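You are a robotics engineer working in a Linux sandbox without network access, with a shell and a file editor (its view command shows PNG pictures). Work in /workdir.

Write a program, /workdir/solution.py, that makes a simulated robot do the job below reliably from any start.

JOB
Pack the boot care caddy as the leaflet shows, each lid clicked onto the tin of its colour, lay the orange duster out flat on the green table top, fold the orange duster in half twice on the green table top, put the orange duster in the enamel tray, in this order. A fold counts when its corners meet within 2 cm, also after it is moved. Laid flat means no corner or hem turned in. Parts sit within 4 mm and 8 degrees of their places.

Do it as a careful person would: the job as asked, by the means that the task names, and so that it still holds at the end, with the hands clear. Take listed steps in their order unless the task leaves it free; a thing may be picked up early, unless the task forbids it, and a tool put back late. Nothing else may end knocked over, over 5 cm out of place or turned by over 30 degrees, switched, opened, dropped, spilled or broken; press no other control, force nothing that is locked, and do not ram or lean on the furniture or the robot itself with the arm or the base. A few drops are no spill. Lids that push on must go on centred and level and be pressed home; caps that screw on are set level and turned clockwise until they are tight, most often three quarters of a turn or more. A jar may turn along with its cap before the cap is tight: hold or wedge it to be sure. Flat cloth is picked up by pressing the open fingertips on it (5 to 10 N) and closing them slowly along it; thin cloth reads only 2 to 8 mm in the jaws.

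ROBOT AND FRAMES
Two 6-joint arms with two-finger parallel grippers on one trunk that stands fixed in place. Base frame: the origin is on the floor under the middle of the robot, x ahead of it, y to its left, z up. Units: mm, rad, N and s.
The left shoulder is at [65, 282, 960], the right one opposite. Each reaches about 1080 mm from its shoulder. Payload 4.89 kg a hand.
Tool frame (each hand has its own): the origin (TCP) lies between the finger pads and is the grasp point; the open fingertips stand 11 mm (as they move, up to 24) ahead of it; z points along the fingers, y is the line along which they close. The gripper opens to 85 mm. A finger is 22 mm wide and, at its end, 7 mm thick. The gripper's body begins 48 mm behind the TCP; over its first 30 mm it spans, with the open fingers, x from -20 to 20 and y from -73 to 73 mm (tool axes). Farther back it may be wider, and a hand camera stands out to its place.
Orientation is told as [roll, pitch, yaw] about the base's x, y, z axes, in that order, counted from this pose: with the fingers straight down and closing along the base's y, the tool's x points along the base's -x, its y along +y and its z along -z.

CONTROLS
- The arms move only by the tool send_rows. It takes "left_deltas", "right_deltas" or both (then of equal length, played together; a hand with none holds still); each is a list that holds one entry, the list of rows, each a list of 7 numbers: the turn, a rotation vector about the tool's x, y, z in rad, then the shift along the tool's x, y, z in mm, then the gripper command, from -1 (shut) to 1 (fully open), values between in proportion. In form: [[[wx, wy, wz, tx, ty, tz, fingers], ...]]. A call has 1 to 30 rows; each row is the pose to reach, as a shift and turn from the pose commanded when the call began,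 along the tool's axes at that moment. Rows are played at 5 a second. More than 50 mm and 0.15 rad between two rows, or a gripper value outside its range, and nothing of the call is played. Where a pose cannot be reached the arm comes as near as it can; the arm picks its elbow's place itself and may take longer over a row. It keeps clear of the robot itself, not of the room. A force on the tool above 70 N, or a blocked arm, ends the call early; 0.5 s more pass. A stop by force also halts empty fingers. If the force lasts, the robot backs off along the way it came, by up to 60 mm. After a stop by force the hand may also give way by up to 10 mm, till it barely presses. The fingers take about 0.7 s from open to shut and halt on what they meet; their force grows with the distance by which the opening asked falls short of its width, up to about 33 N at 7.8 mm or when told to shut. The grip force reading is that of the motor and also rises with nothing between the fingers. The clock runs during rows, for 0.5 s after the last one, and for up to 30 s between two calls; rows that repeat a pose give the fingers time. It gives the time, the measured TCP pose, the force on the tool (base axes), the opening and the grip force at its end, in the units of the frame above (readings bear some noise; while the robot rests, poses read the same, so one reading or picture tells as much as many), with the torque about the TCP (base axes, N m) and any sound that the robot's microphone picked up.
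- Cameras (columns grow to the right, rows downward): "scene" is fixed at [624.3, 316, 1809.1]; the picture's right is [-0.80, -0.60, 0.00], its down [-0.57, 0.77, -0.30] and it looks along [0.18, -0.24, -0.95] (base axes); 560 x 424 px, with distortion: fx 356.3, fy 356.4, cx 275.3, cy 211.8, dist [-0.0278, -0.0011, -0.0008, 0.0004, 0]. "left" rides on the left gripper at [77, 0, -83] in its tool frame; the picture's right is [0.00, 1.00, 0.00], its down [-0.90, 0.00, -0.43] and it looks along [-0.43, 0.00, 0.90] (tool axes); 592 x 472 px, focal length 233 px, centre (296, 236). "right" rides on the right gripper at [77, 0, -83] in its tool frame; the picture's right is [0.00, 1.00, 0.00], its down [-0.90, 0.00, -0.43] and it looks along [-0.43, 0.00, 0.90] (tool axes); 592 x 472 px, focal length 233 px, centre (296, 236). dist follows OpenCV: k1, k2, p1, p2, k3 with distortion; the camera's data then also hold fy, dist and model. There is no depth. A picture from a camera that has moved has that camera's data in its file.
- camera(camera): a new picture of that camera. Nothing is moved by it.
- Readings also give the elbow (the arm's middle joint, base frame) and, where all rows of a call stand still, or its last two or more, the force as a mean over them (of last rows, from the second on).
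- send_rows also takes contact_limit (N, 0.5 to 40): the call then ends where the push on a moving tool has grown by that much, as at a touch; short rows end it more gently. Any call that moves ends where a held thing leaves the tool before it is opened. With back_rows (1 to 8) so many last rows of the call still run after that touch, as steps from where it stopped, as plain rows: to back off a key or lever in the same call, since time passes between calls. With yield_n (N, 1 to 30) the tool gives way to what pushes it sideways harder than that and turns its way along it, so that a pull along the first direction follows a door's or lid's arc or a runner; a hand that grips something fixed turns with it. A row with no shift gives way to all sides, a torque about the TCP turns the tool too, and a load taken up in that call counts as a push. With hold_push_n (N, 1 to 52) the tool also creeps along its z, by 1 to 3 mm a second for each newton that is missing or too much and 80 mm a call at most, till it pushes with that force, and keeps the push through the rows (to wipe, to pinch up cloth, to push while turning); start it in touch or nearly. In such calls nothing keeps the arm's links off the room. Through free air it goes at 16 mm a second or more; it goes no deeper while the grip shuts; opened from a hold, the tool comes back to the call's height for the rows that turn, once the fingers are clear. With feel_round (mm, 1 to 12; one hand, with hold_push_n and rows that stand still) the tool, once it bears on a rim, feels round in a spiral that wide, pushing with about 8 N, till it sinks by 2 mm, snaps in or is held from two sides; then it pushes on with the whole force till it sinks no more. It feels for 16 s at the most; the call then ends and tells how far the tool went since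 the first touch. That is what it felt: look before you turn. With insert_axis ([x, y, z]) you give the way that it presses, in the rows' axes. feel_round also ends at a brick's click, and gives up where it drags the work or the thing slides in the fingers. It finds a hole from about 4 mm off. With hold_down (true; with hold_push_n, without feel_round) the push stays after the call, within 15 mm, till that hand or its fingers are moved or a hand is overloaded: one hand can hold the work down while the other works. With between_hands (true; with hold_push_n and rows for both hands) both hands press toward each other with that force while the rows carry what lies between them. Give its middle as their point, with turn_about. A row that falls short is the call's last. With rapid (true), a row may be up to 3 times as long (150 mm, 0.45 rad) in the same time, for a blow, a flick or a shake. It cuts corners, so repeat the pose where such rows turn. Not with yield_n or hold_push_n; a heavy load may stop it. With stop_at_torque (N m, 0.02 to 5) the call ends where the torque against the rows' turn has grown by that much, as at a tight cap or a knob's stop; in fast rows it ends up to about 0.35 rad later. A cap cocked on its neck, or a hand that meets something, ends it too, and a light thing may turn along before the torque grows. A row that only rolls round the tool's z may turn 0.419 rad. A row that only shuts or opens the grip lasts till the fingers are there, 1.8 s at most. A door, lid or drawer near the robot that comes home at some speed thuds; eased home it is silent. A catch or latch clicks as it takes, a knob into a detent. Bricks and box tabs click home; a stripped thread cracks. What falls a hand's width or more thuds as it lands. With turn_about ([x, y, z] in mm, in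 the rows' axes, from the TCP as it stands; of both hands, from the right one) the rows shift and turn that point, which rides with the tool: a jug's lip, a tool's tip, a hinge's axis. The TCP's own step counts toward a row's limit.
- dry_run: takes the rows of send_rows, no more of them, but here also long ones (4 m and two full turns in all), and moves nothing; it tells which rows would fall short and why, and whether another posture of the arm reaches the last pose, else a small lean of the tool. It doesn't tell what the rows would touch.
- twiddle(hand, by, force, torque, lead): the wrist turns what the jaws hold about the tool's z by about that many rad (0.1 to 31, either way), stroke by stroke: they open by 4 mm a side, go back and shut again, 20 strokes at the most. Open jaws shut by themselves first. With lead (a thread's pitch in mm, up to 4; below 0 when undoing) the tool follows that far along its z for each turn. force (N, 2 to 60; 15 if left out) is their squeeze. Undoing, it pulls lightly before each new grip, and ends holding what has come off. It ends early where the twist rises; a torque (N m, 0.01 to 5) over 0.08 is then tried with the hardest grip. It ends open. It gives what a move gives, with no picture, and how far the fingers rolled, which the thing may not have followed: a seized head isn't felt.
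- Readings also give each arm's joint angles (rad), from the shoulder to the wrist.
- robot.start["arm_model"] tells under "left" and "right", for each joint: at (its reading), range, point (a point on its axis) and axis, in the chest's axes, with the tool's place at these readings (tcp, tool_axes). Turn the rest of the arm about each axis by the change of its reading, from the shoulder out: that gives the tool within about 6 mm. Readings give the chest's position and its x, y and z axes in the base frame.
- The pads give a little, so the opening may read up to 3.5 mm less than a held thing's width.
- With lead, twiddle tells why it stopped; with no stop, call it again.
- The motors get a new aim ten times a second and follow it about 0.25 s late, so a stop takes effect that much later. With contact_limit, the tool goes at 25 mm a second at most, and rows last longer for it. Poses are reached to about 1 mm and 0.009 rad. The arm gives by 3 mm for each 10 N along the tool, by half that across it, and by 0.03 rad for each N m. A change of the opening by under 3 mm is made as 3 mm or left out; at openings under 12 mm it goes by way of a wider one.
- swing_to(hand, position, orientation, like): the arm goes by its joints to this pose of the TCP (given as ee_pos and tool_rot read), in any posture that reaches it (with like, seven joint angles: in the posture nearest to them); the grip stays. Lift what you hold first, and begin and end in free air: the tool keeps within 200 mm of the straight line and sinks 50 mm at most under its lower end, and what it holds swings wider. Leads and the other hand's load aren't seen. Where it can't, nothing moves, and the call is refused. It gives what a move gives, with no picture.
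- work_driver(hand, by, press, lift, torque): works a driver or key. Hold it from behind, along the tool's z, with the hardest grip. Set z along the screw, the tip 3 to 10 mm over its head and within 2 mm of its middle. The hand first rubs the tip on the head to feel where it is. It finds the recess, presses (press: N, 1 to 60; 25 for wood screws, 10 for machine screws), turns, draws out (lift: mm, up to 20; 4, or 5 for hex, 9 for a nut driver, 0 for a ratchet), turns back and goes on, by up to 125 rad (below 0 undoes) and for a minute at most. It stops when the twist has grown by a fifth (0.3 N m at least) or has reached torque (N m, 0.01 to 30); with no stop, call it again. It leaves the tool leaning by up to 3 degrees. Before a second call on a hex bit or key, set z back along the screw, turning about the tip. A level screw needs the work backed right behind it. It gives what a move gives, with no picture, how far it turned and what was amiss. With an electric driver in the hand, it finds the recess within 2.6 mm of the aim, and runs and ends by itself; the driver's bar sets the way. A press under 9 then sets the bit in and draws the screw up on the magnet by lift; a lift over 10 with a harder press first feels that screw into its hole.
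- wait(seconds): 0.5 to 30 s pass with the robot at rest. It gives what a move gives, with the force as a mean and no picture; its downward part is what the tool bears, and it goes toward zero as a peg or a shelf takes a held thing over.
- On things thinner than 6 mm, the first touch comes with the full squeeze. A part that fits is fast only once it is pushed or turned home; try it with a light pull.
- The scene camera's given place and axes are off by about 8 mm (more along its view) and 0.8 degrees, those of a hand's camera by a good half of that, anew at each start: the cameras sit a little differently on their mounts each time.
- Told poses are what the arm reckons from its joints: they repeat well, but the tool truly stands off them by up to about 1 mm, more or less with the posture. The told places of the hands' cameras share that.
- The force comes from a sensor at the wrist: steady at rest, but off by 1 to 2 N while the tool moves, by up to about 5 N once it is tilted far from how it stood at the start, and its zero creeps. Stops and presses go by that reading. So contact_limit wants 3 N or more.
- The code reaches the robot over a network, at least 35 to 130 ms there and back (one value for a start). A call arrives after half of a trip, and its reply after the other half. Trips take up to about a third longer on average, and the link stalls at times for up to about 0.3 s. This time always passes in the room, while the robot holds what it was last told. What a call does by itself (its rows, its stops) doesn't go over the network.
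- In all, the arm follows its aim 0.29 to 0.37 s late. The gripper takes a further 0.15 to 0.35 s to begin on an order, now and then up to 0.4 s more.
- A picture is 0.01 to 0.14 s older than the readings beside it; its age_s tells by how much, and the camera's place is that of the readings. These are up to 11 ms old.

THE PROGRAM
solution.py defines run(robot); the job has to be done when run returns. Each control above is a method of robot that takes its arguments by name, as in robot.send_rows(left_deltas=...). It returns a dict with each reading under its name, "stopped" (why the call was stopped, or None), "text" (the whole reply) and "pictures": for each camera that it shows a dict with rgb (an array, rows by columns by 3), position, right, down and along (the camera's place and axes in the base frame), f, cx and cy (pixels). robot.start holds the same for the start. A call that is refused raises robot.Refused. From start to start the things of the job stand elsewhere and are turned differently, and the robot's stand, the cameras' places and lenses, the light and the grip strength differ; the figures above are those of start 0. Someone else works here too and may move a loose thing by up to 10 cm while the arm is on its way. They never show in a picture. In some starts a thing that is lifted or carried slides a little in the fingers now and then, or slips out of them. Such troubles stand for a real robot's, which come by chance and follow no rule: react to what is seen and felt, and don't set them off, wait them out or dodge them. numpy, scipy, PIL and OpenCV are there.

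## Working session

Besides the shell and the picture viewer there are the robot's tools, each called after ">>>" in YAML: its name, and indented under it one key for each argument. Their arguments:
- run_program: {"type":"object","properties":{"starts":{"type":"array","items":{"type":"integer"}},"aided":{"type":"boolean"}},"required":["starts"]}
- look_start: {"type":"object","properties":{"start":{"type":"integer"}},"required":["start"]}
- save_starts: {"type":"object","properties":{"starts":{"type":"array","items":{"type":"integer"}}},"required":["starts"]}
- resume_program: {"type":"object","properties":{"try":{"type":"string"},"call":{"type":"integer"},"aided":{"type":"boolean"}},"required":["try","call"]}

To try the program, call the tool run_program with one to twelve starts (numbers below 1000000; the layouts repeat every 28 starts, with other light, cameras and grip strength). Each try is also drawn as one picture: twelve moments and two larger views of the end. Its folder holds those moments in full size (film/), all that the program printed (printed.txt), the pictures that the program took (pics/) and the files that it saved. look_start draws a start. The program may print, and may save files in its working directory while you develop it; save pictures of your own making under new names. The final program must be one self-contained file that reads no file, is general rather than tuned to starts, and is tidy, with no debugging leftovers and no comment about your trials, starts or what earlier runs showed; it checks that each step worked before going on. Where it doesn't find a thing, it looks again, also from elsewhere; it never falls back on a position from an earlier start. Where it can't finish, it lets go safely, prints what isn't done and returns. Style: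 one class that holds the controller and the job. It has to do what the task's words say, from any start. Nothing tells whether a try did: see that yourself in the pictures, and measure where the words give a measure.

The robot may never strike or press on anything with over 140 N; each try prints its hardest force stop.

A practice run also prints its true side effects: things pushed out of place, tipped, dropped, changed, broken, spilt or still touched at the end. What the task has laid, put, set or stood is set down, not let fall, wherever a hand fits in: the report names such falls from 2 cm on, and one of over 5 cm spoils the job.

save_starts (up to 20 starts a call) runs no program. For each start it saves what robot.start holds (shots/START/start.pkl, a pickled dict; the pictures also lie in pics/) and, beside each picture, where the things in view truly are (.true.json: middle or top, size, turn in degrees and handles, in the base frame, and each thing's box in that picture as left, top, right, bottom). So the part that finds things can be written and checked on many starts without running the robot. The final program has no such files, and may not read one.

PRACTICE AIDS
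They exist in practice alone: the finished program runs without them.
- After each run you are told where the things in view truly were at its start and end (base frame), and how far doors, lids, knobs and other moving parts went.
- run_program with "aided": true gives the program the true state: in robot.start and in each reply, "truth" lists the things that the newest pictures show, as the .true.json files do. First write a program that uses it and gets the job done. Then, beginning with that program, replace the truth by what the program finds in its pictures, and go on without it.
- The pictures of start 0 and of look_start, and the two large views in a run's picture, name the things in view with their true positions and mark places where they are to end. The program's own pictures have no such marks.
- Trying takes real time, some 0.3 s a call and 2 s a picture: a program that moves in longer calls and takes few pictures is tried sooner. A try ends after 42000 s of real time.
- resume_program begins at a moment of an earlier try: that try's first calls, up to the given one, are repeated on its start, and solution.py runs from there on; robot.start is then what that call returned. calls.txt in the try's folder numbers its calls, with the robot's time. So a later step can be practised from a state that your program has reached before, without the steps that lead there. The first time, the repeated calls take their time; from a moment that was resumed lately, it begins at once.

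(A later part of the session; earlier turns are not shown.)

```bash
cd /workdir && sed -n 1,460p src/f_cloth.py
```

```text
    # ---------------------------------------------------------------- seeing the duster and the tray

    def orange(self, view, places, level):
        """Where a view shows the duster's colour or its pale sheen, the caddy apart, and where it shows anything."""
        tone, shown = self.plan_view(view, places, TABLE + level)
        step, orange = places[1, 0, 0] - places[0, 0, 0], self.likeness(tone, "cloth") > 0.5
        sheen = (self.likeness(tone, "sheen") > 0.5) & (places @ self.table.axes[:2, 1] > self.table.low[1])
        orange = (shown & ndimage.binary_dilation(orange, iterations=int(12 / step), mask=sheen)).astype(np.uint8)
        margin = 4 if view.camera in self.calibrated else 14
        for name, (position, axes) in self.things.items():
            half_x, half_y, height = np.add(SIZE[shape_of(name)], margin)
            box = position + [*itertools.product((-half_x, half_x), (-half_y, half_y), (0, height))] @ axes.T
            shadow = view.eye + (box - view.eye) * (TABLE + level - view.eye[2]) / (box - view.eye)[:, 2:]
            if name != TRAY:
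                hull = cv2.convexHull(((shadow[:, 1::-1] - places[0, 0, ::-1]) / step).astype(np.int32))
                cv2.fillConvexPoly(orange, hull, 0)
        return cv2.medianBlur(orange, 3), shown

    def silhouette(self, view, centre, level=2.0, least=10000):
        """The outline of the duster as a view shows it, counter-clockwise, with a point every millimetre."""
        places = self.grid(centre, 340, 1)
        orange, shown = self.orange(view, places, level)
        local = (places @ self.table.axes[:2, :2])
        orange *= np.all((local > self.table.low - 25) & (local < self.table.high), -1)
        contours, _ = cv2.findContours(orange, cv2.RETR_EXTERNAL, cv2.CHAIN_APPROX_NONE)
        contour = max(contours, key=cv2.contourArea, default=None)
        if contour is None or cv2.contourArea(contour) < least:
            return None
        contour = contour[:, 0, ::-1]
        cut = ndimage.binary_dilation(np.pad(~shown[1:-1, 1:-1], 1, constant_values=True), iterations=3)
        rim = ndimage.gaussian_filter1d(places[0, 0] + contour, 1.5, axis=0, mode="wrap")
        area = cv2.contourArea(rim.astype(np.float32), oriented=True)
        rim = np.concatenate([rim, rim[:1]])[::int(np.sign(area))]
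        walked = np.concatenate([[0], np.cumsum(np.linalg.norm(np.diff(rim, axis=0), axis=1))])
        rim = np.stack([np.interp(np.arange(int(walked[-1])), walked, rim[:, k]) for k in (0, 1)], 1)
        moments = cv2.moments(rim.astype(np.float32))
        return SimpleNamespace(rim=rim, area=abs(area), cut=cut[tuple(contour.T)].sum() > 8, view=view,
                               centre=np.array([moments["m10"], moments["m01"]]) / moments["m00"])

    def spot_duster(self, views):
        """Where the views show the largest patch of the duster's colour on the table."""
        places = self.grid((700, 0), 900, 5)
        local = places @ self.table.axes[:2, :2]
        inside = np.all((local > self.table.low) & (local < self.table.high - 20), -1)
        patches = []
        for view in views:
            labels, count = ndimage.label(self.orange(view, places, 15)[0] * inside)
            patches += [places[labels == label + 1] for label in range(count)]
        largest = max(patches, key=len, default=[])
        return largest.mean(0) if len(largest) > 250 else None

    def see_duster(self):
        """Looks at the duster from above until all of it is in the picture, searching the table if need be."""
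        spots = self.table_spots()[::3]
        for attempt in range(8):
            if self.duster is None:
                spot = spots[attempt % len(spots)]
                hand = self.viewer("left" if spot[1] > -100 else "right")
                self.park(OTHER[hand])
                self.duster = self.spot_duster([self.look_at(hand, spot, 420, opening=85), self.look("scene")])
                continue
            near = np.linalg.norm(self.duster - self.shoulder(self.packer)[:2]) < 995
            hand = self.viewer(self.packer if near else OTHER[self.packer])
            target = at(self.duster + 25 * unit(self.shoulder(hand)[:2] - self.duster), TABLE)
            self.park(OTHER[hand])
            seen = self.silhouette(self.look_at(hand, target, 340 + 25 * min(attempt, 3), opening=85), target)
            self.dbg_cloth(seen)  #DBG
            self.duster = seen and seen.centre
            if seen and (not seen.cut or attempt > 2):
                return seen
        raise RuntimeError("the duster is not to be seen")

    def fit_tray(self, view, place, yaws):
        """The best fit of the tray to a view, allowing for a camera that sits higher or lower than it is told."""
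        fits = [self.fit(view, TRAY, (at(place, TABLE + rise), spin(yaw)), self.level_freedoms("tray", 10),
                         slight=[(0, 0, 25, 0, 0, 0)]) for yaw in yaws for rise in range(-15, 16, 5)]
        fits = [fit for fit in fits
                if fit and fit.support > 0.6 and fit.shown > 0.7 and abs(fit.pose[0][2] - TABLE) < 20]
        best = min(fits, key=lambda fit: fit.error, default=None)
        self.dbg_tray(best)  #DBG
        if best:
            best.pose = at(best.pose[0], TABLE), best.pose[1]
        return best

    def see_tray(self, views):
        """Finds the tray, going to look at the likeliest places of it in the views."""
        guesses = [guess for view in views for guess in self.guess_blocks(view, TRAY, (700, 0), 700)
                   if self.on_table(guess[1], -60)]
        places = [self.things[TRAY][0]] if TRAY in self.things else []
        places += [guess[1] for guess in sorted(guesses, key=lambda guess: -guess[0])[:3]]
        for place in places + self.table_spots()[::2]:
            for _ in range(2):
                hand = self.viewer("left" if place[1] > 0 else "right")
                self.park(OTHER[hand])
                view = self.look_at(hand, place, 340, opening=85)
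                guesses = [guess for guess in self.guess_blocks(view, TRAY, place, 330) if self.on_table(guess[1], -60)]
                if not guesses:
                    break
                score, place, yaw = guesses[0]
                fit = self.fit_tray(view, place, (yaw, yaw + np.pi / 2))
                if score > 0.5 and fit:
                    self.things[TRAY] = fit.pose
                    return view
        raise RuntimeError("the tray is not to be seen")

    def calibrate_on_tray(self, hand):
        """Calibrates a hand's camera on the tray, which it looks at in three ways."""
        self.park(OTHER[hand])
        place, axes = self.things[TRAY]
        views = [self.look_at(hand, place, distance, twist, 85)
                 for distance, twist in ((340, 0), (280, -1.3), (280, 1.3))]
        for _ in range(2):
            fits = list(filter(None, (self.fit_tray(view, place, [heading(axes[:, 0])]) for view in views)))
            if len(fits) < 2:
                return
            self.calibrate(hand, [(TRAY, fit) for fit in fits])
            for view in views:
                self.aim(view)
        self.things[TRAY] = fits[0].pose

    def outside_tray(self, places):
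        """How far places lie outside the tray's rim."""
        position, axes = self.things[TRAY]
        return (abs((places - position[:2]) @ axes[:2, :2]) - SIZE["tray"][:2]).max(-1)

    @staticmethod
    def corner(rim, index):
        """The tip of the outline near a point of it, and the directions of the edges after and before."""
        lines = []
        for way in (1, -1):
            points = rim[(index + way * np.arange(8, 45)) % len(rim)]
            direction = np.linalg.svd(points - points.mean(0))[2][0]
            lines.append((points.mean(0), direction * np.sign(direction @ (points[-1] - points[0]))))
        (first, after), (second, before) = lines
        tip = first + after * np.linalg.lstsq(np.stack([after, -before], 1), second - first, rcond=None)[0][0]
        sharp = np.linalg.norm(rim[(index + np.arange(-15, 16)) % len(rim)] - tip, axis=1).min() < 6
        angle = (heading(before) - heading(after)) % (2 * np.pi)
        return SimpleNamespace(tip=tip if sharp else rim[index], index=index, angle=angle,
                               inward=toward(heading(after) + angle / 2))

    def outermost(self, seen, *directions):
        """The corner that lies farthest in two directions, or where it would lie if it were not curled."""
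        corner = self.corner(seen.rim, np.argmax(seen.rim @ sum(directions)))
        around = seen.rim[np.linalg.norm(seen.rim - corner.tip, axis=1) < 75]
        uncurled = sum((around @ direction).max() * direction for direction in directions)
        return corner.tip if corner.angle < 2 else uncurled

    def corners(self, rim):
        """The outline's corners, in their order."""
        ahead, behind = np.roll(rim, -18, 0) - rim, rim - np.roll(rim, 18, 0)
        bend = wrap(heading(ahead.T) - heading(behind.T))
        sharpest = (bend == ndimage.maximum_filter1d(bend, 45, mode="wrap")) & (bend > 0.6)
        found = [self.corner(rim, index) for index in np.flatnonzero(sharpest)]
        return [corner for corner in found
                if corner.angle < 2.3 and depth_in(rim, corner.tip + 55 * corner.inward) > 12]

    # ---------------------------------------------------------------- choosing where to work

    def find_edge(self, views):
        """Measures the line of the table's front edge closely."""
        table = self.table
        places = (np.arange(table.low[0], table.high[0], 6)[:, None, None] * table.axes[:2, 0]
                  + (table.low[1] + np.arange(-30, 30, 0.5))[:, None] * table.axes[:2, 1])
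        points = []
        for view in views:
            tone, shown = self.plan_view(view, places, TABLE)
            green = self.likeness(tone, "table") > 0.5
            change = np.linalg.norm(ndimage.gaussian_filter1d(tone, 3, axis=1, order=1), axis=-1)
            clean = (shown.all(1) & green[:, -20:].all(1) & ~green[:, :20].any(1)
                     & (self.likeness(tone, "cloth") < 0.5).all(1))
            points += list(places[clean, change[clean].argmax(1)])
        self.P('edge points', len(points), table.low[1], np.degrees(heading(table.axes[:, 1])))  #DBG
        if len(points) > 30:
            along, point = cv2.fitLine(np.float32(points), cv2.DIST_L1, 0, 0.01, 0.001).reshape(2, 2)
            table.axes = spin(heading(along * np.sign(along @ table.axes[:2, 0])))
            table.low[1] = point @ table.axes[:2, 1]
            self.P('edge', table.low[1], np.degrees(heading(table.axes[:, 1])), np.percentile(points @ table.axes[:2, 1], (10, 30, 70, 90)))  #DBG

    def map_ground(self, views):
        """Maps how far each place is from the end of the bare table, and from things that stand on it."""
        places = self.grid((700, 0), 900, 4)
        bare = ndimage.binary_closing(self.bare_table(views, places), iterations=3)
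        for name in (CADDY, TRAY):
            position, axes = self.things[name]
            bare &= distance_to(shape_of(name), (np.dstack([places, 0 * bare + TABLE + 9]) - position) @ axes) > 0
        local = places @ self.table.axes[:2, :2]
        self.table.low[1] = np.percentile(local[bare][:, 1], 0.4)
        clear = bare | (local[..., 1] < self.table.low[1] + 12) & (local[..., 1] > self.table.low[1] - 200)
        self.ground = places, *(4 * (ndimage.distance_transform_edt(free) - ndimage.distance_transform_edt(~free))
                                for free in (bare, clear))

    def leeway(self, points):
        """For each set of points, how far it stays from the end of the bare table, and from things."""
        places, *layers = self.ground
        spots = np.moveaxis(points - places[0, 0], -1, 0) / 4
        return [ndimage.map_coordinates(layer, spots, order=1, mode="nearest").min(-1) for layer in layers]

    def site(self, lying, passing, hands, facing):
        """The best origin and heading for a lay, whose points must lie on the bare table or pass clear of things
        or be reached by a hand. It should head so far round from straight away from the robot."""
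        places, bare, _ = self.ground
        origins = places[(bare > 30) & (np.linalg.norm(places, axis=-1) < 1050)][::3]
        best = None
        for yaw in heading(self.table.axes[:, 0]) + np.radians(np.arange(0, 360, 5)):
            askew = abs(wrap(yaw - facing - heading(origins.T)))
            near, askew = origins[askew < 0.8], askew[askew < 0.8]
            if not len(near):
                continue

            def placed(points):
                return near[:, None] + np.array(points) @ spin(yaw)[:2, :2].T

            cost = 25 * askew ** 2
            for room, enough in ((self.leeway(placed(passing))[1], 20), (self.leeway(placed(lying))[0], 30)):
                cost += 0.5 * np.maximum(enough - room, 0) + 3 * np.maximum(10 - room, 0)
            for hand, points in hands.items():
                far = np.linalg.norm(placed(points) - self.shoulder(hand)[:2], axis=-1)
                cost += (np.maximum(abs(far - 620) - 180, 0) ** 2).sum(1) / 1200
            if best is None or cost.min() < best[0]:
                best = cost.min(), near[cost.argmin()], toward(yaw)
        self.P('site', best[0], best[1], np.degrees(heading(best[2])))  #DBG
        return best[1:]

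    def make_room(self):
        """Pushes the caddy back by a little, and square to the table's edge, with the sides of both fingers."""
        hand, (position, axes), back = self.packer, self.things[CADDY], self.table.axes[:, 1]
        depth = min(40 - 70 * (axes[:, 0] @ back) ** 2, self.table.back - 105 - position @ back)
        goal = position + (depth - 58 - 10) * back + 13 * UP
        start = goal - (depth + 12 + 60 * abs(axes[:, 0] @ back)) * back
        stance = heading(back), 0.35 * np.cross(back, UP)
        self.sweep({hand: (start + 130 * UP, *stance)}, {hand: (start + 20 * UP, *stance)}, opening=85, settle=1)
        self.sweep({hand: (start - 14 * UP + 14 * 0.35 * back, *stance)},
                   {hand: (goal - 14 * UP + 14 * 0.35 * back, *stance)},
                   contact_limit=25)
        self.dbg2('pushed')  #DBG
        self.sweep({hand: (goal - 25 * back, *stance)}, {hand: (goal - 40 * back + 110 * UP, *stance)})
        self.things[CADDY] = position + depth * back, self.table.axes @ spin(np.pi * (axes[:, 1] @ back < 0))
        self.things.update({name: self.seat(name) for name in self.packed})
        view = self.look_at(hand, self.things[CADDY][0], 260, opening=85)
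        self.see_caddy(view, {name: self.seat(name) for name in self.packed})

    def choose_bench(self):
        """Chooses the place on the table where the duster is to be laid out; tells how much room it leaves."""
        back, half = self.table.axes[:, 1], SHEET / 2
        middle = 0.6 * self.things[CADDY][0] + 0.4 * self.things[TRAY][0]
        middle += back * (self.table.low[1] + 190 - middle @ back)
        views = [self.look_at(self.packer, middle, 420, twist, opening=85) for twist in (-0.9, 0.9)]
        self.map_ground(views)
        self.find_edge(views)
        ahead, aside = self.table.axes[:2, 1], -self.table.axes[:2, 0]
        edges = self.table.low[1] * ahead + np.arange(-900, 900, 4)[:, None] * aside
        room = self.leeway(edges[:, None] + patch((35, SHEET + 7), (-half, half)) @ (ahead, aside))[0]
        cost = 0.5 * np.maximum(30 - room, 0) + 3 * np.maximum(10 - room, 0)
        for (hand, side), along in itertools.product(SIDE.items(), (0, 270)):
            far = np.linalg.norm(edges + along * ahead + side * 120 * aside - self.shoulder(hand)[:2], axis=-1)
            cost += np.maximum(abs(far - 620) - 180, 0) ** 2 / 1200
        edge, room = edges[cost.argmin()], room[cost.argmin()]
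        centre = edge + (half + np.clip(room + 4, 1, 7)) * ahead
        self.bench = SimpleNamespace(edge=edge, centre=centre, ahead=ahead, aside=aside,
                                     facing=snap(heading(centre), heading(ahead)),
                                     askew=wrap(heading(edge) - heading(ahead)))
        self.P('bench', edge, cost.min(), room)  #DBG
        return room

    def prepare_bench(self):
        """Finds the tray and the duster, and clears a place to work."""
        self.park(self.packer)
        views = [self.look("scene")]
        views.append(self.see_tray(views))
        for hand in SIDE.keys() - self.calibrated - self.dazzled:
            self.calibrate_on_tray(hand)
        self.duster = self.spot_duster(views)
        self.park(OTHER[self.packer])
        if self.choose_bench() < 14:
            self.make_room()
            self.choose_bench()

    # ---------------------------------------------------------------- handling cloth

    def tip(self, hand):
        """Where a hand's fingertips are when they are shut."""
        position, axes = self.pose(hand)
        return position + fingertip(0) * axes[:, 2]

    def leaned(self, hand, tip, axes):
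        """The tool's pose with its shut fingertips at a place, leaning outward or inward as far as the arm needs."""
        outward = np.cross(unit((tip - self.shoulder(hand)) * (1, 1, 0)), UP)
        pose = tip - fingertip(0) * axes[:, 2], axes
        reach = self.posture(hand, pose)[0]
        lean, wanted = 0.0, np.clip(reach, 178, 806)
        for change in 0.6 / 2 ** np.arange(9) if reach != wanted else ():
            lean += change if reach > wanted else -change
            tool = turn(lean * outward) @ axes
            pose = tip - fingertip(0) * tool[:, 2], tool
            reach = self.posture(hand, pose)[0]
        return pose

    def sweep(self, *stations, step=35.0, opening=None, settle=0, **options):
        """Leads the fingertips of one hand or both through stations: {hand: (place, yaw, lean)}."""
        now = {}
        for hand in stations[0]:
            lean, yaw = split(self.pose(hand)[1])
            place, goal = stations[0][hand][:2]
            likely = self.posture(hand, self.pose(hand))[2] - self.posture(hand, (place, tool_axes(goal)))[2]
            now[hand] = self.tip(hand), goal - likely - wrap(goal - yaw - likely), lean
        dense = {hand: [] for hand in now}
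        for start, goal in zip((now,) + stations, stations):
            for hand, share in itertools.product(now, np.linspace(0, 1, 240)):
                tip, yaw, lean = (a + share * (b - a) for a, b in zip(start[hand], goal[hand]))
                dense[hand].append(self.leaned(hand, tip, turn(lean) @ tool_axes(yaw)))
        effort = np.max([[max(np.linalg.norm(b[0] - a[0]) / step, np.linalg.norm(b[1] - a[1]) / 0.17)
                          for a, b in zip(poses, poses[1:])] for poses in dense.values()], 0).cumsum()
        picks = 1 + np.searchsorted(effort, np.linspace(0, effort[-1], int(effort[-1]) + 2)[1:] - 1e-9)
        picks = np.concatenate([picks, np.full(settle, picks[-1])])
        return self.play({hand: [(*poses[pick], self.opening[hand] if opening is None else float(opening))
                                 for pick in picks] for hand, poses in dense.items()}, **options)

    def stances(self, hand, place, inward, swing, opening):
        """The ways in which a hand can stand with its fingers in a row along a direction and turn by swing
        afterwards."""
        ways = []
        for flip, pitch in itertools.product((-1, 1), np.radians(np.arange(-40, 41, 5))):
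            yaw = heading(inward) + flip * np.pi / 2
            axes = tool_axes(yaw, pitch)
            tip = at(place + 7 * np.clip(6 * pitch, -1, 1) * toward(yaw), TABLE + 11 * abs(np.sin(pitch)))
            pose = tip - fingertip(0) * axes[:, 2], axes
            rolls = [self.posture(hand, (pose[0], tool_axes(yaw + share * swing)))[2] for share in (0, 0.5, 1)]
            room = self.room(pose, opening, self.things)
            turnable = max(np.abs(rolls)) < 2.6 and np.ptp(rolls) < abs(swing) + 0.1
            if self.reaches(hand, pose, 6) and turnable and room > 0:
                cost = 40 * abs(pitch) + max(np.abs(rolls)) + 2 * max(8 - room, 0)
                ways.append(SimpleNamespace(cost=cost, tip=tip, pose=pose, yaw=yaw, flip=flip, pitch=pitch))
        return sorted(ways, key=lambda way: way.cost)

    def touch_down(self, spots, opening, force, clear=20.0, later=()):
        """Presses the fingertips of one hand or both on cloth, standing so that the later moves of both are possible.
        A spot is the place between the fingers, the direction of their row, and how far the hand is to turn afterwards.
        Gives the stances taken."""
        best = None
        for ways in itertools.product(*(self.stances(hand, *spot, opening) for hand, spot in spots.items())):
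            cost = sum(way.cost for way in ways)
            if best is None or cost < best[0]:
                stages = [{hand: compose(move, way.pose) for hand, way in zip(spots, ways)}
                          for move in ((np.zeros(3), np.eye(3)), *later)]
                gap = min(map(self.gap, stages))
                reach = max(self.posture(*item)[0] for poses in stages for item in poses.items())
                cost += 0.4 * max(45 - gap, 0) + 2 * max(reach - 803, 0)
                if gap > 20 and (best is None or cost < best[0]):
                    best = cost, dict(zip(spots, ways))
        self.dbg_spots(spots, best)  #DBG
        if best is None:
            raise RuntimeError("the hands cannot get at the duster")

        def above(height):
            return {hand: (way.tip + height * UP, way.yaw, split(way.pose[1])[0]) for hand, way in best[1].items()}

        for hand in sorted(spots, key=lambda hand: np.linalg.norm(self.tip(hand)[:2] - spots[hand][0])):
            self.sweep({hand: above(135)[hand]}, step=45, opening=opening)
        self.sweep(above(clear), settle=1)
        self.sweep(above(2), contact_limit=6)
        self.play({hand: [(*self.pose(hand), opening)] * 4 for hand in spots}, hold_push_n=min(force, 6))
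        return best[1]

    def rise(self, hands):
        self.play({hand: [(*self.within_reach(hand, raised(self.pose(hand), rise)), self.opening[hand])
                          for rise in (10, 25, 50, 85, 125)] for hand in hands})

    def pinch(self, hand, place, inward, opening, drift, swing=0.0, twist=0.0, force=6.0, clear=20.0):
        """Pinches cloth with the fingers' row twisted so far from a direction. While they close, the hand drifts by
        a share of their way: at a half, the inner finger stays where it is. If it catches nothing, it rises
        again."""
        way = self.touch_down({hand: (place, toward(heading(inward) + twist), swing)}, opening, force, clear)[hand]
        self.dbg2('pressed')  #DBG
        drift = drift * at(inward, 0)
        if self.gap({hand: (way.pose[0] + opening * drift, way.pose[1])}) < 16:
            drift = np.zeros(3)
        for _ in range(6):
            opening, (position, axes) = min(opening, self.width(hand)), self.pose(hand)
            widths = [*np.arange(opening, 2.5, -4.0)[1:], 0, 0, 0]
            if not self.play({hand: [(position + (opening - width) * drift, axes, width) for width in widths]},
                             hold_push_n=force):
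                break
        self.dbg2('pinched')  #DBG
        self.pinched[hand] = way.flip * np.pi / 2 + twist
        if not 1.4 < self.width(hand) < 25:
            self.play({hand: [(*raised(self.pose(hand), 8), 0.0)]})
            self.let_go([hand])
        return hand in self.pinched

    def check_grip(self):
        if any(self.width(hand) < 0.7 for hand in self.pinched):
            raise RuntimeError("the duster is not in the fingers")

    def inward(self, hand):
        """The heading from a pinching hand into the cloth."""
        return split(self.pose(hand)[1])[1] - self.pinched[hand]

    def let_go(self, hands):
        self.play({hand: [(*self.pose(hand), opening) for opening in (15.0, 30.0, 40.0, 40.0, 40.0)] for hand in hands})
        for hand in hands:
            del self.pinched[hand]
        self.rise(hands)

    def carry(self, *stations, **options):
        """Leads the pinching hands through stations: {hand: (place, heading of the pinch)}. They turn as far
        as the wrists allow, and two hands lean away from each other as far as the arms need."""
        yaws, full = {hand: split(self.pose(hand)[1])[1] for hand in stations[0]}, []
        neutral = {}
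        for hand, yaw in yaws.items():
            _, bearing, roll, _ = self.posture(hand, (self.tip(hand), tool_axes(yaw)))
            neutral[hand] = yaw + roll - bearing
        for station in stations:
            for hand, (place, inward) in station.items():
                middle = neutral[hand] + self.posture(hand, (place, DOWNWARD))[1]
                yaws[hand] = np.clip(yaws[hand] + wrap(inward + self.pinched[hand] - yaws[hand]), middle - 2.7,
                                     middle + 2.7)
            leans = dict.fromkeys(station, np.zeros(3))
            for lean in np.arange(0, 0.6, 0.06) if len(station) == 2 else ():
                apart = heading(station["left"][0] - station["right"][0])
                leans = {hand: pointing(apart, -side * lean) for hand, side in SIDE.items()}
                if self.gap({hand: self.leaned(hand, station[hand][0], turn(leans[hand]) @ tool_axes(yaws[hand]))
                             for hand in SIDE}) > 30:
                    break
            full.append({hand: (place, yaws[hand], leans[hand]) for hand, (place, _) in station.items()})
        stopped = self.sweep(*full, **options)
        self.check_grip()
        if stopped and "contact_limit" not in options:
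            raise RuntimeError(stopped)
        return stopped

    def span(self):
        return (self.tip("left") - self.tip("right"))[:2] if len(self.pinched) == 2 else np.zeros(2)

    def hang(self, place, height, across, inwards):
        """Lifts the duster so high and takes it to a place, with the line from the right hand to the left one
        heading across, and the pinches on these headings."""
        hands, span = list(self.pinched), self.span()
        middle, half = np.mean([self.tip(hand)[:2] for hand in hands], 0), np.linalg.norm(span) / 2
        swing = wrap(across - heading(span)) if half else 0.0
        before = {hand: self.inward(hand) for hand in hands}
        turns = {hand: swing + (wrap(inwards[hand] - swing - before[hand]) if hand in inwards else 0) for hand in hands}

        def station(share, level):
            centre, arm = middle + share * (place - middle), half * toward(heading(span) + share * swing)
            return {hand: (at(centre + SIDE[hand] * arm, TABLE + level), before[hand] + share * turns[hand])
                    for hand in hands}

        self.carry(station(0, 100), step=20)
        self.carry(*[station(share, height) for share in np.linspace(0, 1, 5)], settle=2)

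    def lay(self, origin, direction, course, slack=0.0):
        """Leads the hanging duster along a course of distances from an origin and heights over the table."""
        span = self.span() - slack * unit(self.span())
        self.carry(*[{hand: (at(origin + along * direction + SIDE[hand] * span / 2, TABLE + height), self.inward(hand))
                      for hand in self.pinched} for along, height in course], step=25, settle=1)
        self.dbg2('laid')  #DBG

    def glide(self, places, pivot, course, force=5.0, apart=0.0):
        """Slides and turns the duster under the shut fingertips of both hands, which press on these places and
```

```bash
cd /workdir && sed -n 460,875p src/f_cloth.py
```

```text
        """Slides and turns the duster under the shut fingertips of both hands, which press on these places and
        draw apart by so much. The course lists where the pivot goes and how far the duster has turned by then."""
        across = heading(places["left"] - places["right"])
        moves = [(at(goal, 0) - spin(swing) @ at(pivot, 0), spin(swing))
                 for goal, swing in [(pivot, 0.0)] + course[-2:]]
        spots = {}
        for hand, place in places.items():
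            outward = max((place + ((shift - self.shoulder(hand)) @ axes)[:2] for shift, axes in moves),
                          key=np.linalg.norm)
            bearing = heading(outward) if np.linalg.norm(outward) > 900 else across
            spots[hand] = place, toward(bearing + np.pi / 2), course[-1][1]
        self.touch_down(spots, 0.0, force, later=moves[1:])
        steps = [(pivot, 0.0)]
        for goal, swing in course + course[-1:]:
            start, turned = steps[-1]
            count = int(max(np.linalg.norm(goal - start) / 15, abs(swing - turned) / 0.1, apart / 10)) + 1
            steps += [(start + share * (goal - start), turned + share * (swing - turned))
                      for share in np.arange(1, count + 1) / count]
        tracks = {}
        for hand, side in SIDE.items():
            position, axes = self.pose(hand)
            pivots = pivot - side * apart / 2 * np.outer(ramp(np.arange(1, len(steps)), 0, 0.75 * len(steps)),
                                                         toward(across))
            tracks[hand] = [(at(place, 0) + spin(swing) @ (position - at(origin, 0)), spin(swing) @ axes, 0.0)
                            for (place, swing), origin in zip(steps[1:], pivots)]
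        try:
            self.play(tracks, hold_push_n=force)
            self.dbg2('glided')  #DBG
            self.duster = course[-1][0]
        finally:
            self.rise(places)

    # ---------------------------------------------------------------- opening the duster out

    def handholds(self, hand, seen, attempt):
        """Places to pinch the duster, with the direction of the fingers' row: a third of the way along
        a hem where a corner lies open, else at the tips of the heap."""
        corners = sorted(self.corners(seen.rim), key=lambda corner: np.linalg.norm(corner.tip - self.bench.edge))
        holds = []
        for corner, way in itertools.product(corners, (1, -1)) if attempt % 3 else ():
            hem = seen.rim[(corner.index + way * np.arange(120)) % len(seen.rim)] - corner.tip
            inward = way * toward(heading(hem[-1]) + np.pi / 2)
            if abs(corner.angle - np.pi / 2) < 0.25 and abs(hem @ inward).max() < 7:
                holds.append((corner.tip + 95 * unit(hem[-1]) + 22 * inward, unit(hem[-1]), 0.0))
        holds += [(corner.tip + 42 * corner.inward, corner.inward, 0.5)
                  for corner in corners if self.outside_tray(corner.tip) > 20]
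        holds.append((seen.centre, self.bench.aside, 0.0))
        return [hold for hold in holds
                if self.stances(hand, *hold[:2], 0.0, 46) and (hold[0] - self.bench.edge) @ self.bench.ahead > 30]

    def steady_tray(self, hand, seen, place):
        """Holds the tray down where the duster may have caught on its rim, if that leaves the other hand
        room at a place; tells whether it does."""
        tray = self.things[TRAY][0]
        outward = unit((tray - self.shoulder(hand))[:2])
        spot, stance = tray[:2] - 25 * outward, (heading(outward), pointing(heading(outward), 0.55))
        poses = {hand: self.leaned(hand, at(spot, TABLE), turn(stance[1]) @ tool_axes(stance[0]))}
        gap = min(self.gap({**poses, OTHER[hand]: self.leaned(OTHER[hand], at(place, TABLE + height), DOWNWARD)})
                  for height in (0, 160))
        self.P('steady', self.outside_tray(seen.rim).min(), gap)  #DBG
        possible = gap > 35 and np.linalg.norm(tray - self.shoulder(hand)) < 1110 and not self.misses
        if self.outside_tray(seen.rim).min() > 15 or not possible:
            return False
        self.sweep({OTHER[hand]: (at(place + 40 * unit(place - spot), TABLE + 160), 0.0, np.zeros(3))}, step=45)
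        self.sweep({hand: (at(spot - 50 * outward, TABLE + 146), *stance)}, {hand: (at(spot, TABLE + 26), *stance)},
                   opening=0, step=45, settle=1)
        self.sweep({hand: (at(spot, TABLE + 6), *stance)}, contact_limit=5)
        for force in (7, 30):
            self.press(hand, force, 3, hold_down=True)
        return True

    def lift_heap(self, seen, attempt):
        """Pinches the heaped duster and draws it up clear of the table; gives the hand."""
        hand = min(SIDE, key=lambda hand: np.linalg.norm(seen.centre - self.shoulder(hand)[:2]))
        self.park(OTHER[hand])
        holds = self.handholds(hand, seen, attempt)
        if not holds:
            raise RuntimeError("the hands cannot get at the duster")
        place, along, drift = holds[attempt // 2 % len(holds)]
        steadied = self.steady_tray(OTHER[hand], seen, place)
        if not self.pinch(hand, place, along, 46, drift, clear=45):
            raise RuntimeError("the duster was not caught")
        place = self.tip(hand)
        self.carry({hand: (at(place, TABLE + 170), self.inward(hand))}, step=18)
        self.carry({hand: (at(place, TABLE + 400), self.inward(hand))})
        if steadied:
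            self.move(OTHER[hand], raised(self.pose(OTHER[hand]), 60))
        self.park(OTHER[hand])
        return hand

    def trail(self, end, direction, length):
        """Drags out on the table a duster that hangs by up to length, until the hands are at the end."""
        self.lay(end, direction, [(-length - 70, length + 15), (10 - length, length - 35), (-20, 22), (0, 12)])
        self.duster = end - direction * length / 2

    def give_way(self, hand, place):
        """Leans a pinching hand so that the other one has room over a place."""
        tip, yaw = self.tip(hand), split(self.pose(hand)[1])[1]

        def worth(lean):
            pose = self.leaned(hand, tip, turn(lean) @ tool_axes(yaw))
            gap = min(self.gap({hand: pose, OTHER[hand]: self.leaned(OTHER[hand], at(place, TABLE + height), DOWNWARD)})
                      for height in (0, 135))
            free = self.room(pose, 0, self.things) > 5 and self.gap({hand: pose}) > 15
            return free, min(gap, 110) - 20 * np.linalg.norm(lean)

        lean = max((pointing(angle, size) for angle in np.arange(8) * np.pi / 4 for size in (0, 0.25, 0.5)), key=worth)
        self.P('give way', lean * 10, worth(lean), worth(0 * lean))  #DBG
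        self.sweep({hand: (tip, yaw, lean)})

    def pinch_trailing(self, hand, expected, drags, swing):
        """With the other hand still holding, finds the corner that trails farthest behind the places from which
        the duster was dragged, and pinches it: lightly at first, for one layer, then harder and the other way across.
        Tells whether it did: a duster that already lies well open is left alone."""
        self.give_way(OTHER[hand], expected)
        seen = self.silhouette(self.look_at(hand, at(expected, TABLE), 300, opening=85), expected)
        self.dbg_cloth(seen)  #DBG
        if seen is None:
            raise RuntimeError("the duster's corner is not to be seen")
        if seen.area > 0.62 * SHEET ** 2:
            return False
        lags = np.linalg.norm(seen.rim[:, None] - drags, axis=-1)
        corner = self.corner(seen.rim, np.argmax(lags.sum(1) + 3 * np.minimum(lags[:, 0], 150)))
        if np.linalg.norm(corner.tip - expected) > 50:
            self.give_way(OTHER[hand], corner.tip + 40 * corner.inward)
        for twist, opening, force in ((0, 40, 3.5), (0, 48, 6.0), (np.pi / 2, 48, 6.0), (0, 72, 6.0)):
            place = corner.tip + (18 + opening / 2) * corner.inward
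            if not self.stances(hand, place, toward(heading(corner.inward) + twist), swing, opening):
                twist = np.pi / 2 - twist
            if self.pinch(hand, place, corner.inward, opening, 0.0 if twist else 0.5, swing, twist, force):
                return True
        raise RuntimeError("the duster's corner was not caught")

    def take_hem(self, seen, attempt):
        """Gets two neighbouring corners of the heaped duster into the hands, unless it opens out on the way.
        Dragged from any point, it trails a corner; dragged from that corner and that point, it trails the next.
        This goes on while a hand holds several layers."""
        older = self.lift_heap(seen, attempt)
        end, direction = self.site(patch((-340, -200), (-50, 50)), patch((-440, 30), (-100, 100)),
                                   {older: [(0, 0), (-400, 0)], OTHER[older]: [(-280, 0)]}, SIDE[older] * 1.3)
        self.carry({older: (at(end - 420 * direction, TABLE + 390), self.inward(older))}, settle=2)
        self.trail(end, direction, 350)
        if not self.pinch_trailing(OTHER[older], end - 280 * direction, [end], 0.0):
            return False
        for lap in range(4):
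            side = SIDE[older]
            direction = self.bench.facing - (0.6 if lap else 0.4) * side
            end = self.bench.centre + 80 * toward(direction)
            self.hang(end - 315 * toward(direction), 285, direction + np.pi / 2, {})
            self.trail(end, toward(direction), 245)
            drags = [self.tip(OTHER[older])[:2], self.tip(older)[:2]]
            self.let_go([older])
            if not self.pinch_trailing(older, drags[0] - 230 * toward(direction - 0.5 * side), drags, -0.5 * side):
                return False
            older = OTHER[older]
            if self.width(older) < 2.9 and self.width(OTHER[older]) < (2.9 if lap < 2 else 3.7):
                break
        return True

    def spread(self):
        """Stretches the duster between two neighbouring corners and lays it out toward the robot."""
        forward, leftward = toward(self.bench.facing), toward(self.bench.facing + np.pi / 2)
        place, length = self.bench.centre + 118 * forward, SHEET - 50
        self.hang(place, length + 45, heading(leftward),
                  {hand: heading(-side * leftward) for hand, side in SIDE.items()})
        self.carry({hand: (at(place + side * 115 * leftward, TABLE + length + 45), self.inward(hand))
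                    for hand, side in SIDE.items()}, contact_limit=4)
        self.dbg2('taut')  #DBG
        self.lay(place, forward, [(0, length + 12), (-90, length - 45), (-220, 22)], slack=6)
        self.let_go(list(SIDE))
        self.duster = self.bench.centre

    # ---------------------------------------------------------------- smoothing the duster

    def frame(self, seen):
        """The rectangle round the outline that is square to its straight stretches: its axes nearest to the bench's,
        its sides and how much of it the duster fills."""
        chords = heading((np.roll(seen.rim, -15, 0) - np.roll(seen.rim, 15, 0)).T)
        yaws = heading(self.bench.ahead) + np.radians(np.arange(-45, 45, 0.5))
        yaw = yaws[np.exp(12 * np.cos(4 * (chords - yaws[:, None]))).sum(1).argmax()]
        axes = spin(yaw)[:2, :2]
        low, high = (seen.rim @ axes).min(0), (seen.rim @ axes).max(0)
        depth, width = high - low
        return SimpleNamespace(yaw=yaw, ahead=axes[:, 0], aside=axes[:, 1], centre=axes @ (low + high) / 2,
                               depth=depth, width=width, fill=seen.area / depth / width)

    @staticmethod
    def tips(seen, yaw, bluntest=31):
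        """The outermost points along the diagonals of a duster that lies square to a heading, counter-clockwise
        from the one to the right of that heading, and whether the outline is pointed there."""
        tips, pointed = [], []
        for angle in yaw + np.arange(-1, 6, 2) * np.pi / 4:
            out, beside = (seen.rim @ spin(angle)[:2, :2]).T
            tips.append(seen.rim[out.argmax()])
            pointed.append(np.ptp(beside[out > out.max() - 5]) < bluntest)
        return np.array(tips), pointed

    def hem(self, seen, facing):
        """The side of the duster that faces this way: its ends, how far it bulges between them, whether it lies open
        from corner to corner, how much it lacks, where the duster's middle would be without that lack,
        and how likely it is turned over on top."""
        axes = spin(facing)[:2, :2]
        low, high = np.percentile(seen.rim @ axes, (7, 93), axis=0)
        points = np.linspace((low[0] + SHEET, low[1]), (low[0] + SHEET, high[1]), 25) @ axes.T
        lack = np.array([max(-depth_in(seen.rim, point), 0) for point in points])
        places = self.grid(seen.centre, 200, 2)
        out, along = np.moveaxis(places @ axes, -1, 0)
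        depth = np.interp(along, (points @ axes)[:, 1], lack)
        inside = cv2.fillPoly(np.zeros(out.shape, np.uint8),
                              [((seen.rim - places[0, 0])[:, ::-1] / 2).astype(np.int32)], 1)
        band = (ndimage.binary_erosion(inside, iterations=5) & (depth > 0.3 * lack.max())
                & (low[0] + SHEET - out < 2 * depth + 25))
        shading = ndimage.gaussian_gradient_magnitude(self.plan_view(seen.view, places, TABLE + 2)[0][..., 2], 0.7) / 2
        tips, pointed = self.tips(seen, facing)
        length, outward = np.linalg.norm(tips[0] - tips[1]), toward(heading(tips[0] - tips[1]) + np.pi / 2)
        beyond = (seen.rim - tips[0]) @ outward
        ends = np.array([tip + beyond[np.linalg.norm(seen.rim - tip, axis=1) < 60].max() * outward for tip in tips[:2]])
        return SimpleNamespace(facing=facing, ends=ends, length=length,
                               bulge=((seen.rim - ends.mean(0)) @ outward).max(),
                               open=all(pointed[:2]) and length > 0.9 * SHEET,
                               flaw=np.ptp(lack) + lack.mean(), middle=points.mean(0) - SHEET / 2 * toward(facing),
                               on_top=ramp(np.percentile(np.append(shading[band], 0), 96), 0.025, 0.05))

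    @staticmethod
    def on_cloth(seen, place):
        """A place, drawn toward the duster's middle until it lies well within the outline."""
        return next((spot for spot in np.linspace(place, seen.centre, 30) if depth_in(seen.rim, spot) > 22),
                    seen.centre)

    @staticmethod
    def slack(seen, places):
        """How far two hands that press on the open duster may draw apart before it is taut between them."""
        row = heading(places["left"] - places["right"])
        along, beside = ((seen.rim - places["right"]) @ spin(row)[:2, :2]).T
        width = np.ptp(along[abs(beside) < 5])
        return np.clip(SHEET + 2 - width, 0, 25) if width > 0.6 * SHEET else 0.0

    def turn_round(self, seen, middle, swing, force=5.0, axis=None):
        """Turns the duster about a middle where it has room for that, and takes that middle to the bench's.
        The hands press on an axis with this heading, if one is given."""
        bench = self.bench
        spots = bench.centre + patch((-66, 0), (-90, 90)) @ (bench.ahead, bench.aside)
        swept = np.concatenate([(seen.rim[::10] - middle) @ spin(-share * swing)[:2, :2]
                                for share in np.linspace(0, 1, 9)])
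        bare, clear = self.leeway(spots[:, None] + swept)
        across = bench.facing + np.pi / 2 - swing / 2
        row = toward(across if axis is None else snap(across, axis, 2))
        places = {hand: self.on_cloth(seen, seen.centre + side * 105 * row) for hand, side in SIDE.items()}
        nearest = min((place - middle) @ spin(-share * swing)[:2, :2] @ bench.ahead for place in places.values()
                      for share in (0, 1))
        spot = spots[np.argmin(np.maximum(12 - clear, 0) + 0.05 * np.maximum(-bare, 0)
                               + 0.1 * np.linalg.norm(spots - bench.centre, axis=1)
                               + 5 * np.maximum(18 - nearest - (spots - bench.edge) @ bench.ahead, 0))]
        self.P('detour', spot - bench.centre)  #DBG
        self.glide(places, middle, [(spot, 0.0), (spot, swing), (bench.centre, swing)], force)
        self.tried = [(facing + swing, method) for facing, method in self.tried]

    def draw_in(self, seen, frame, hem, wiping=False):
        """Slides the duster to the middle of the bench by its far side."""
        edge, ahead = self.bench.edge, self.bench.ahead
        places = {hand: self.on_cloth(seen, hem.middle + 85 * frame.ahead + side * (frame.width / 2 - 40) * frame.aside)
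                  for hand, side in SIDE.items()}
        swing = wrap(heading(ahead) - frame.yaw)
        out = edge + (25 - min((place - hem.middle) @ frame.ahead for place in places.values())) * ahead
        self.glide(places, hem.middle, [(out, swing)] * 2 * wiping + [(self.bench.centre, swing)],
                   apart=self.slack(seen, places))

    def wipe(self, seen, frame, hem):
        """Slides most of the duster out over the table's edge and back, which unrolls what is tucked under it."""
        self.draw_in(seen, frame, hem, wiping=True)

    def turn_over(self, seen, frame, hem):
        """Lets the duster hang out from the ends of its near side and drags it back over the table's edge,
        upside down, which unrolls what was turned over on top."""
        bench, row, middle = self.bench, hem.ends[0] - hem.ends[1], hem.ends.mean(0)
        places = {hand: self.on_cloth(seen, middle + 60 * frame.ahead + side * 0.37 * row)
                  for hand, side in SIDE.items()}
        goal = bench.edge - (22 - 4 * (self.fumbles % 2)) * bench.ahead
        self.glide(places, middle, [(goal, wrap(heading(bench.aside) - heading(row)))],
                   apart=self.slack(seen, places) * hem.open)
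        self.duster = bench.centre - 40 * bench.ahead
        jutting = self.see_duster()
        if jutting.area < seen.area - 0.12 * SHEET ** 2:
            raise RuntimeError("too much of the duster hangs over the edge")
        holds = self.raise_hem(jutting, 1, 6)
        self.lead(holds, (-38, 60, 0.1), (10, 28, 0), (185, 16, 0), (236, 12, -0.35), step=22, settle=1)
        self.dbg_peek(holds, 'flipped')  #DBG
        self.pinched.clear()
        self.lead(holds, (238, 12, -0.35), opening=14, settle=3)
        self.lead(holds, (262, 14, -0.2), (274, 40, 0), step=9)
        self.lead(holds, (240, 140, 0), opening=60)

    def was_tried(self, facing, method):
        return any(method == used and abs(wrap(facing - faced)) < 0.8 for faced, used in self.tried)

    def remedies(self, seen):
        """The ways of working on the duster's flaws that have not been tried since it last grew:
        their promise, the side to turn to the robot, and the method."""
        hems = [self.hem(seen, facing) for facing in self.frame(seen).yaw + np.arange(4) * np.pi / 2]
        for index, hem in enumerate(hems):
            self.P(' side', round(np.degrees(wrap(hem.facing))), round(hem.flaw, 1), round(hem.on_top, 1), round(hem.length), hem.open, round(hem.bulge))  #DBG
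            if hem.flaw > 5 and not self.was_tried(hem.facing, self.wipe):
                yield hem.flaw * (1 - 0.4 * hem.on_top) * (0.3 if hem.open else 1), hem, self.wipe
            awkward = hem.bulge > 20 or self.fumbles > 1 and toward(hem.facing) @ self.bench.ahead < -0.7
            turns = sum(method == self.turn_over for _, method in self.tried)
            if hem.length > 0.65 * SHEET and not awkward and turns < 3:
                flaw = max(share * hems[index - step].flaw * (0.6 + 0.6 * hems[index - step].on_top)
                           for step, share in ((1, 0.7), (2, 1), (3, 0.7)))
                yield flaw * (1 if hem.open else 0.3 * (hem.length / SHEET) ** 4), hem, self.turn_over

    def smooth(self, seen):
        """Applies the most promising remedy; tells whether one was left."""
        near = heading(-self.bench.ahead)
        if seen.area > self.largest + 0.015 * SHEET ** 2:
            self.largest, self.tried = seen.area, self.tried[-1:]
        ways = list(self.remedies(seen))
        if not ways:
            return False
        _, hem, method = max(ways, key=lambda way: way[0] / (1 + 0.3 * abs(wrap(near - way[1].facing))))
        self.tried = [way for way in self.tried if method == self.wipe or way[1] == method] + [(hem.facing, method)]
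        for _ in range(3):
            swing = wrap(near - hem.facing)
            middle = hem.middle if method == self.wipe else self.hem(seen, hem.facing + np.pi).middle
            self.P('SMOOTH', method.__name__, round(np.degrees(wrap(hem.facing))), 'swing', round(np.degrees(swing)), self.bench.centre - hem.middle)  #DBG
            if abs(swing) < 0.35 and np.linalg.norm(self.bench.centre - middle) < 90:
                (method if hem.bulge < 30 else self.wipe)(seen, self.frame(seen), hem)
                break
            swing = np.clip(swing, -1.7, 1.7)
            self.turn_round(seen, middle, swing)
            seen = self.see_duster()
            if self.lies_flat(seen):
                break
            hem = self.hem(seen, snap(hem.facing + swing, self.frame(seen).yaw))
        return True

    def lies_flat(self, seen, bluntest=26):
        """Tells whether the duster shows its full size and four pointed corners."""
        tips, pointed = self.tips(seen, self.frame(seen).yaw, bluntest)
        side, diagonal = (np.linalg.norm(tips - np.roll(tips, step, 0), axis=1).min() for step in (1, 2))
        return all(pointed) and seen.area > 0.95 * SHEET ** 2 and side > 0.93 * SHEET and diagonal > 1.333 * SHEET

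    def tauten(self, seen):
        """Draws the pleats out of the shortest hem of a duster whose corners all lie open; tells whether it did."""
        tips, pointed = self.tips(seen, self.frame(seen).yaw)
        ends = min(zip(tips, np.roll(tips, 1, 0)), key=lambda ends: np.linalg.norm(ends[0] - ends[1]))
        spots = sorted((end + 50 * unit(seen.centre - end) for end in ends), key=heading)
        places, middle = dict(zip(("right", "left"), spots)), np.mean(spots, 0)
        facing = heading(middle - seen.centre)
        if (not all(pointed) or seen.area < 0.93 * SHEET ** 2 or self.was_tried(facing, self.tauten)
                or min((spots - self.bench.edge) @ self.bench.ahead) < 20):
            return False
        self.tried.append((facing, self.tauten))
        self.P('SMOOTH', 'tauten', round(np.degrees(facing)), 'swing', round(self.slack(seen, places)))  #DBG
        self.glide(places, middle, [(middle, 0.0)], 4.0, self.slack(seen, places) + 3)
        self.duster = seen.centre
        return True

    def curled_corners(self, seen):
        """The headings of the open duster's corners that are blunt, raised or drawn in. As a raised corner seems
        to lie farther out than it does, the duster is looked at from a second side."""
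        hand, yaw = seen.view.camera, self.frame(seen).yaw
        beside = seen.centre + 175 * toward(heading(seen.view.axes[:, 1]) + 1.85 * SIDE[hand])
        again = self.silhouette(self.look_at(hand, at(beside, TABLE), 440, opening=85), seen.centre)
        if not again or again.cut:
            return []
        (tips, pointed), (shifted, _) = self.tips(seen, yaw, 24), self.tips(again, yaw)
        slopes, others = ((view.eye[:2] - tips) / (view.eye[2] - TABLE) for view in (seen.view, again.view))
        shifts, parallax = shifted - again.centre - tips + seen.centre, slopes - others
        heights = (shifts * parallax).sum(1) / (parallax ** 2).sum(1)
        spokes = tips + heights[:, None] * slopes - seen.centre
        self.P('CURLS', pointed, heights, 212 - np.linalg.norm(spokes, axis=1), 'true', [(c[2] - 742, round(212 - np.linalg.norm(c[:2] - TRUTH['orange duster']['centre'][:2]))) for s in spokes for c in [DT()[np.argmax(DT()[:, :2] @ s)]]])  #DBG
        return [heading(spoke) for spoke, height, sharp in zip(spokes, heights, pointed)
                if not sharp or height > 12 or np.linalg.norm(spoke) < 0.655 * SHEET]

    def iron(self, seen):
        """Strokes a curled corner outward just over the table and presses it down, while the other hand holds
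        the duster in place. Tells whether there was such a corner."""
        facing = next((facing for facing in self.curled_corners(seen) if not self.was_tried(facing, self.iron)), None)
        if facing is None:
            return False
        self.tried.append((facing, self.iron))
        outward = toward(facing)
        start, anchor = seen.centre + 150 * outward, seen.centre - 90 * outward
        hand = "left" if heading(start) > heading(anchor) else "right"
        self.P('IRON', hand, start, anchor)  #DBG
        self.touch_down({hand: (start, outward, 0.0), OTHER[hand]: (anchor, outward, 0.0)}, 0.0, 5.0)
        position, axes = raised(self.pose(hand), 7)
        stroke = [(position + at(along * outward, 0), axes) for along in (8, 16, 24, 32, 40, 40, 40)]
        stroke = [(position, axes)] * 2 + [pose for pose in stroke if self.room(pose, 0.0, self.things) > 4]
        try:
            self.play({hand: [(*pose, 0.0) for pose in stroke]})
            self.dbg2('stroked')  #DBG
            self.press(hand, 5, 20)
        finally:
            self.rise(SIDE)
        return True

    def square_up(self, seen):
        frame = self.frame(seen)
        self.turn_round(seen, frame.centre, wrap(heading(self.bench.ahead) - frame.yaw))

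    def flatten(self, seen):
        """Takes one step toward a flat duster: smooths it where that promises to help, else lays it out anew."""
        frame, heaped = self.frame(seen), seen.area < (0.38 if len(self.tried) < 2 else 0.56) * SHEET ** 2
        if self.lies_flat(seen):
            self.square_up(seen)
        elif not heaped and self.misses < 3 and np.sum((seen.rim - self.bench.edge) @ self.bench.ahead < 0) > 120:
            self.draw_in(seen, frame, self.hem(seen, frame.yaw + np.pi))
        elif heaped or not (self.tauten(seen) or self.smooth(seen)):
            self.largest, self.tried = 0.0, []
            if self.take_hem(seen, next(self.lifts)):
                self.spread()

    # ---------------------------------------------------------------- folding

    def juts(self, seen):
```

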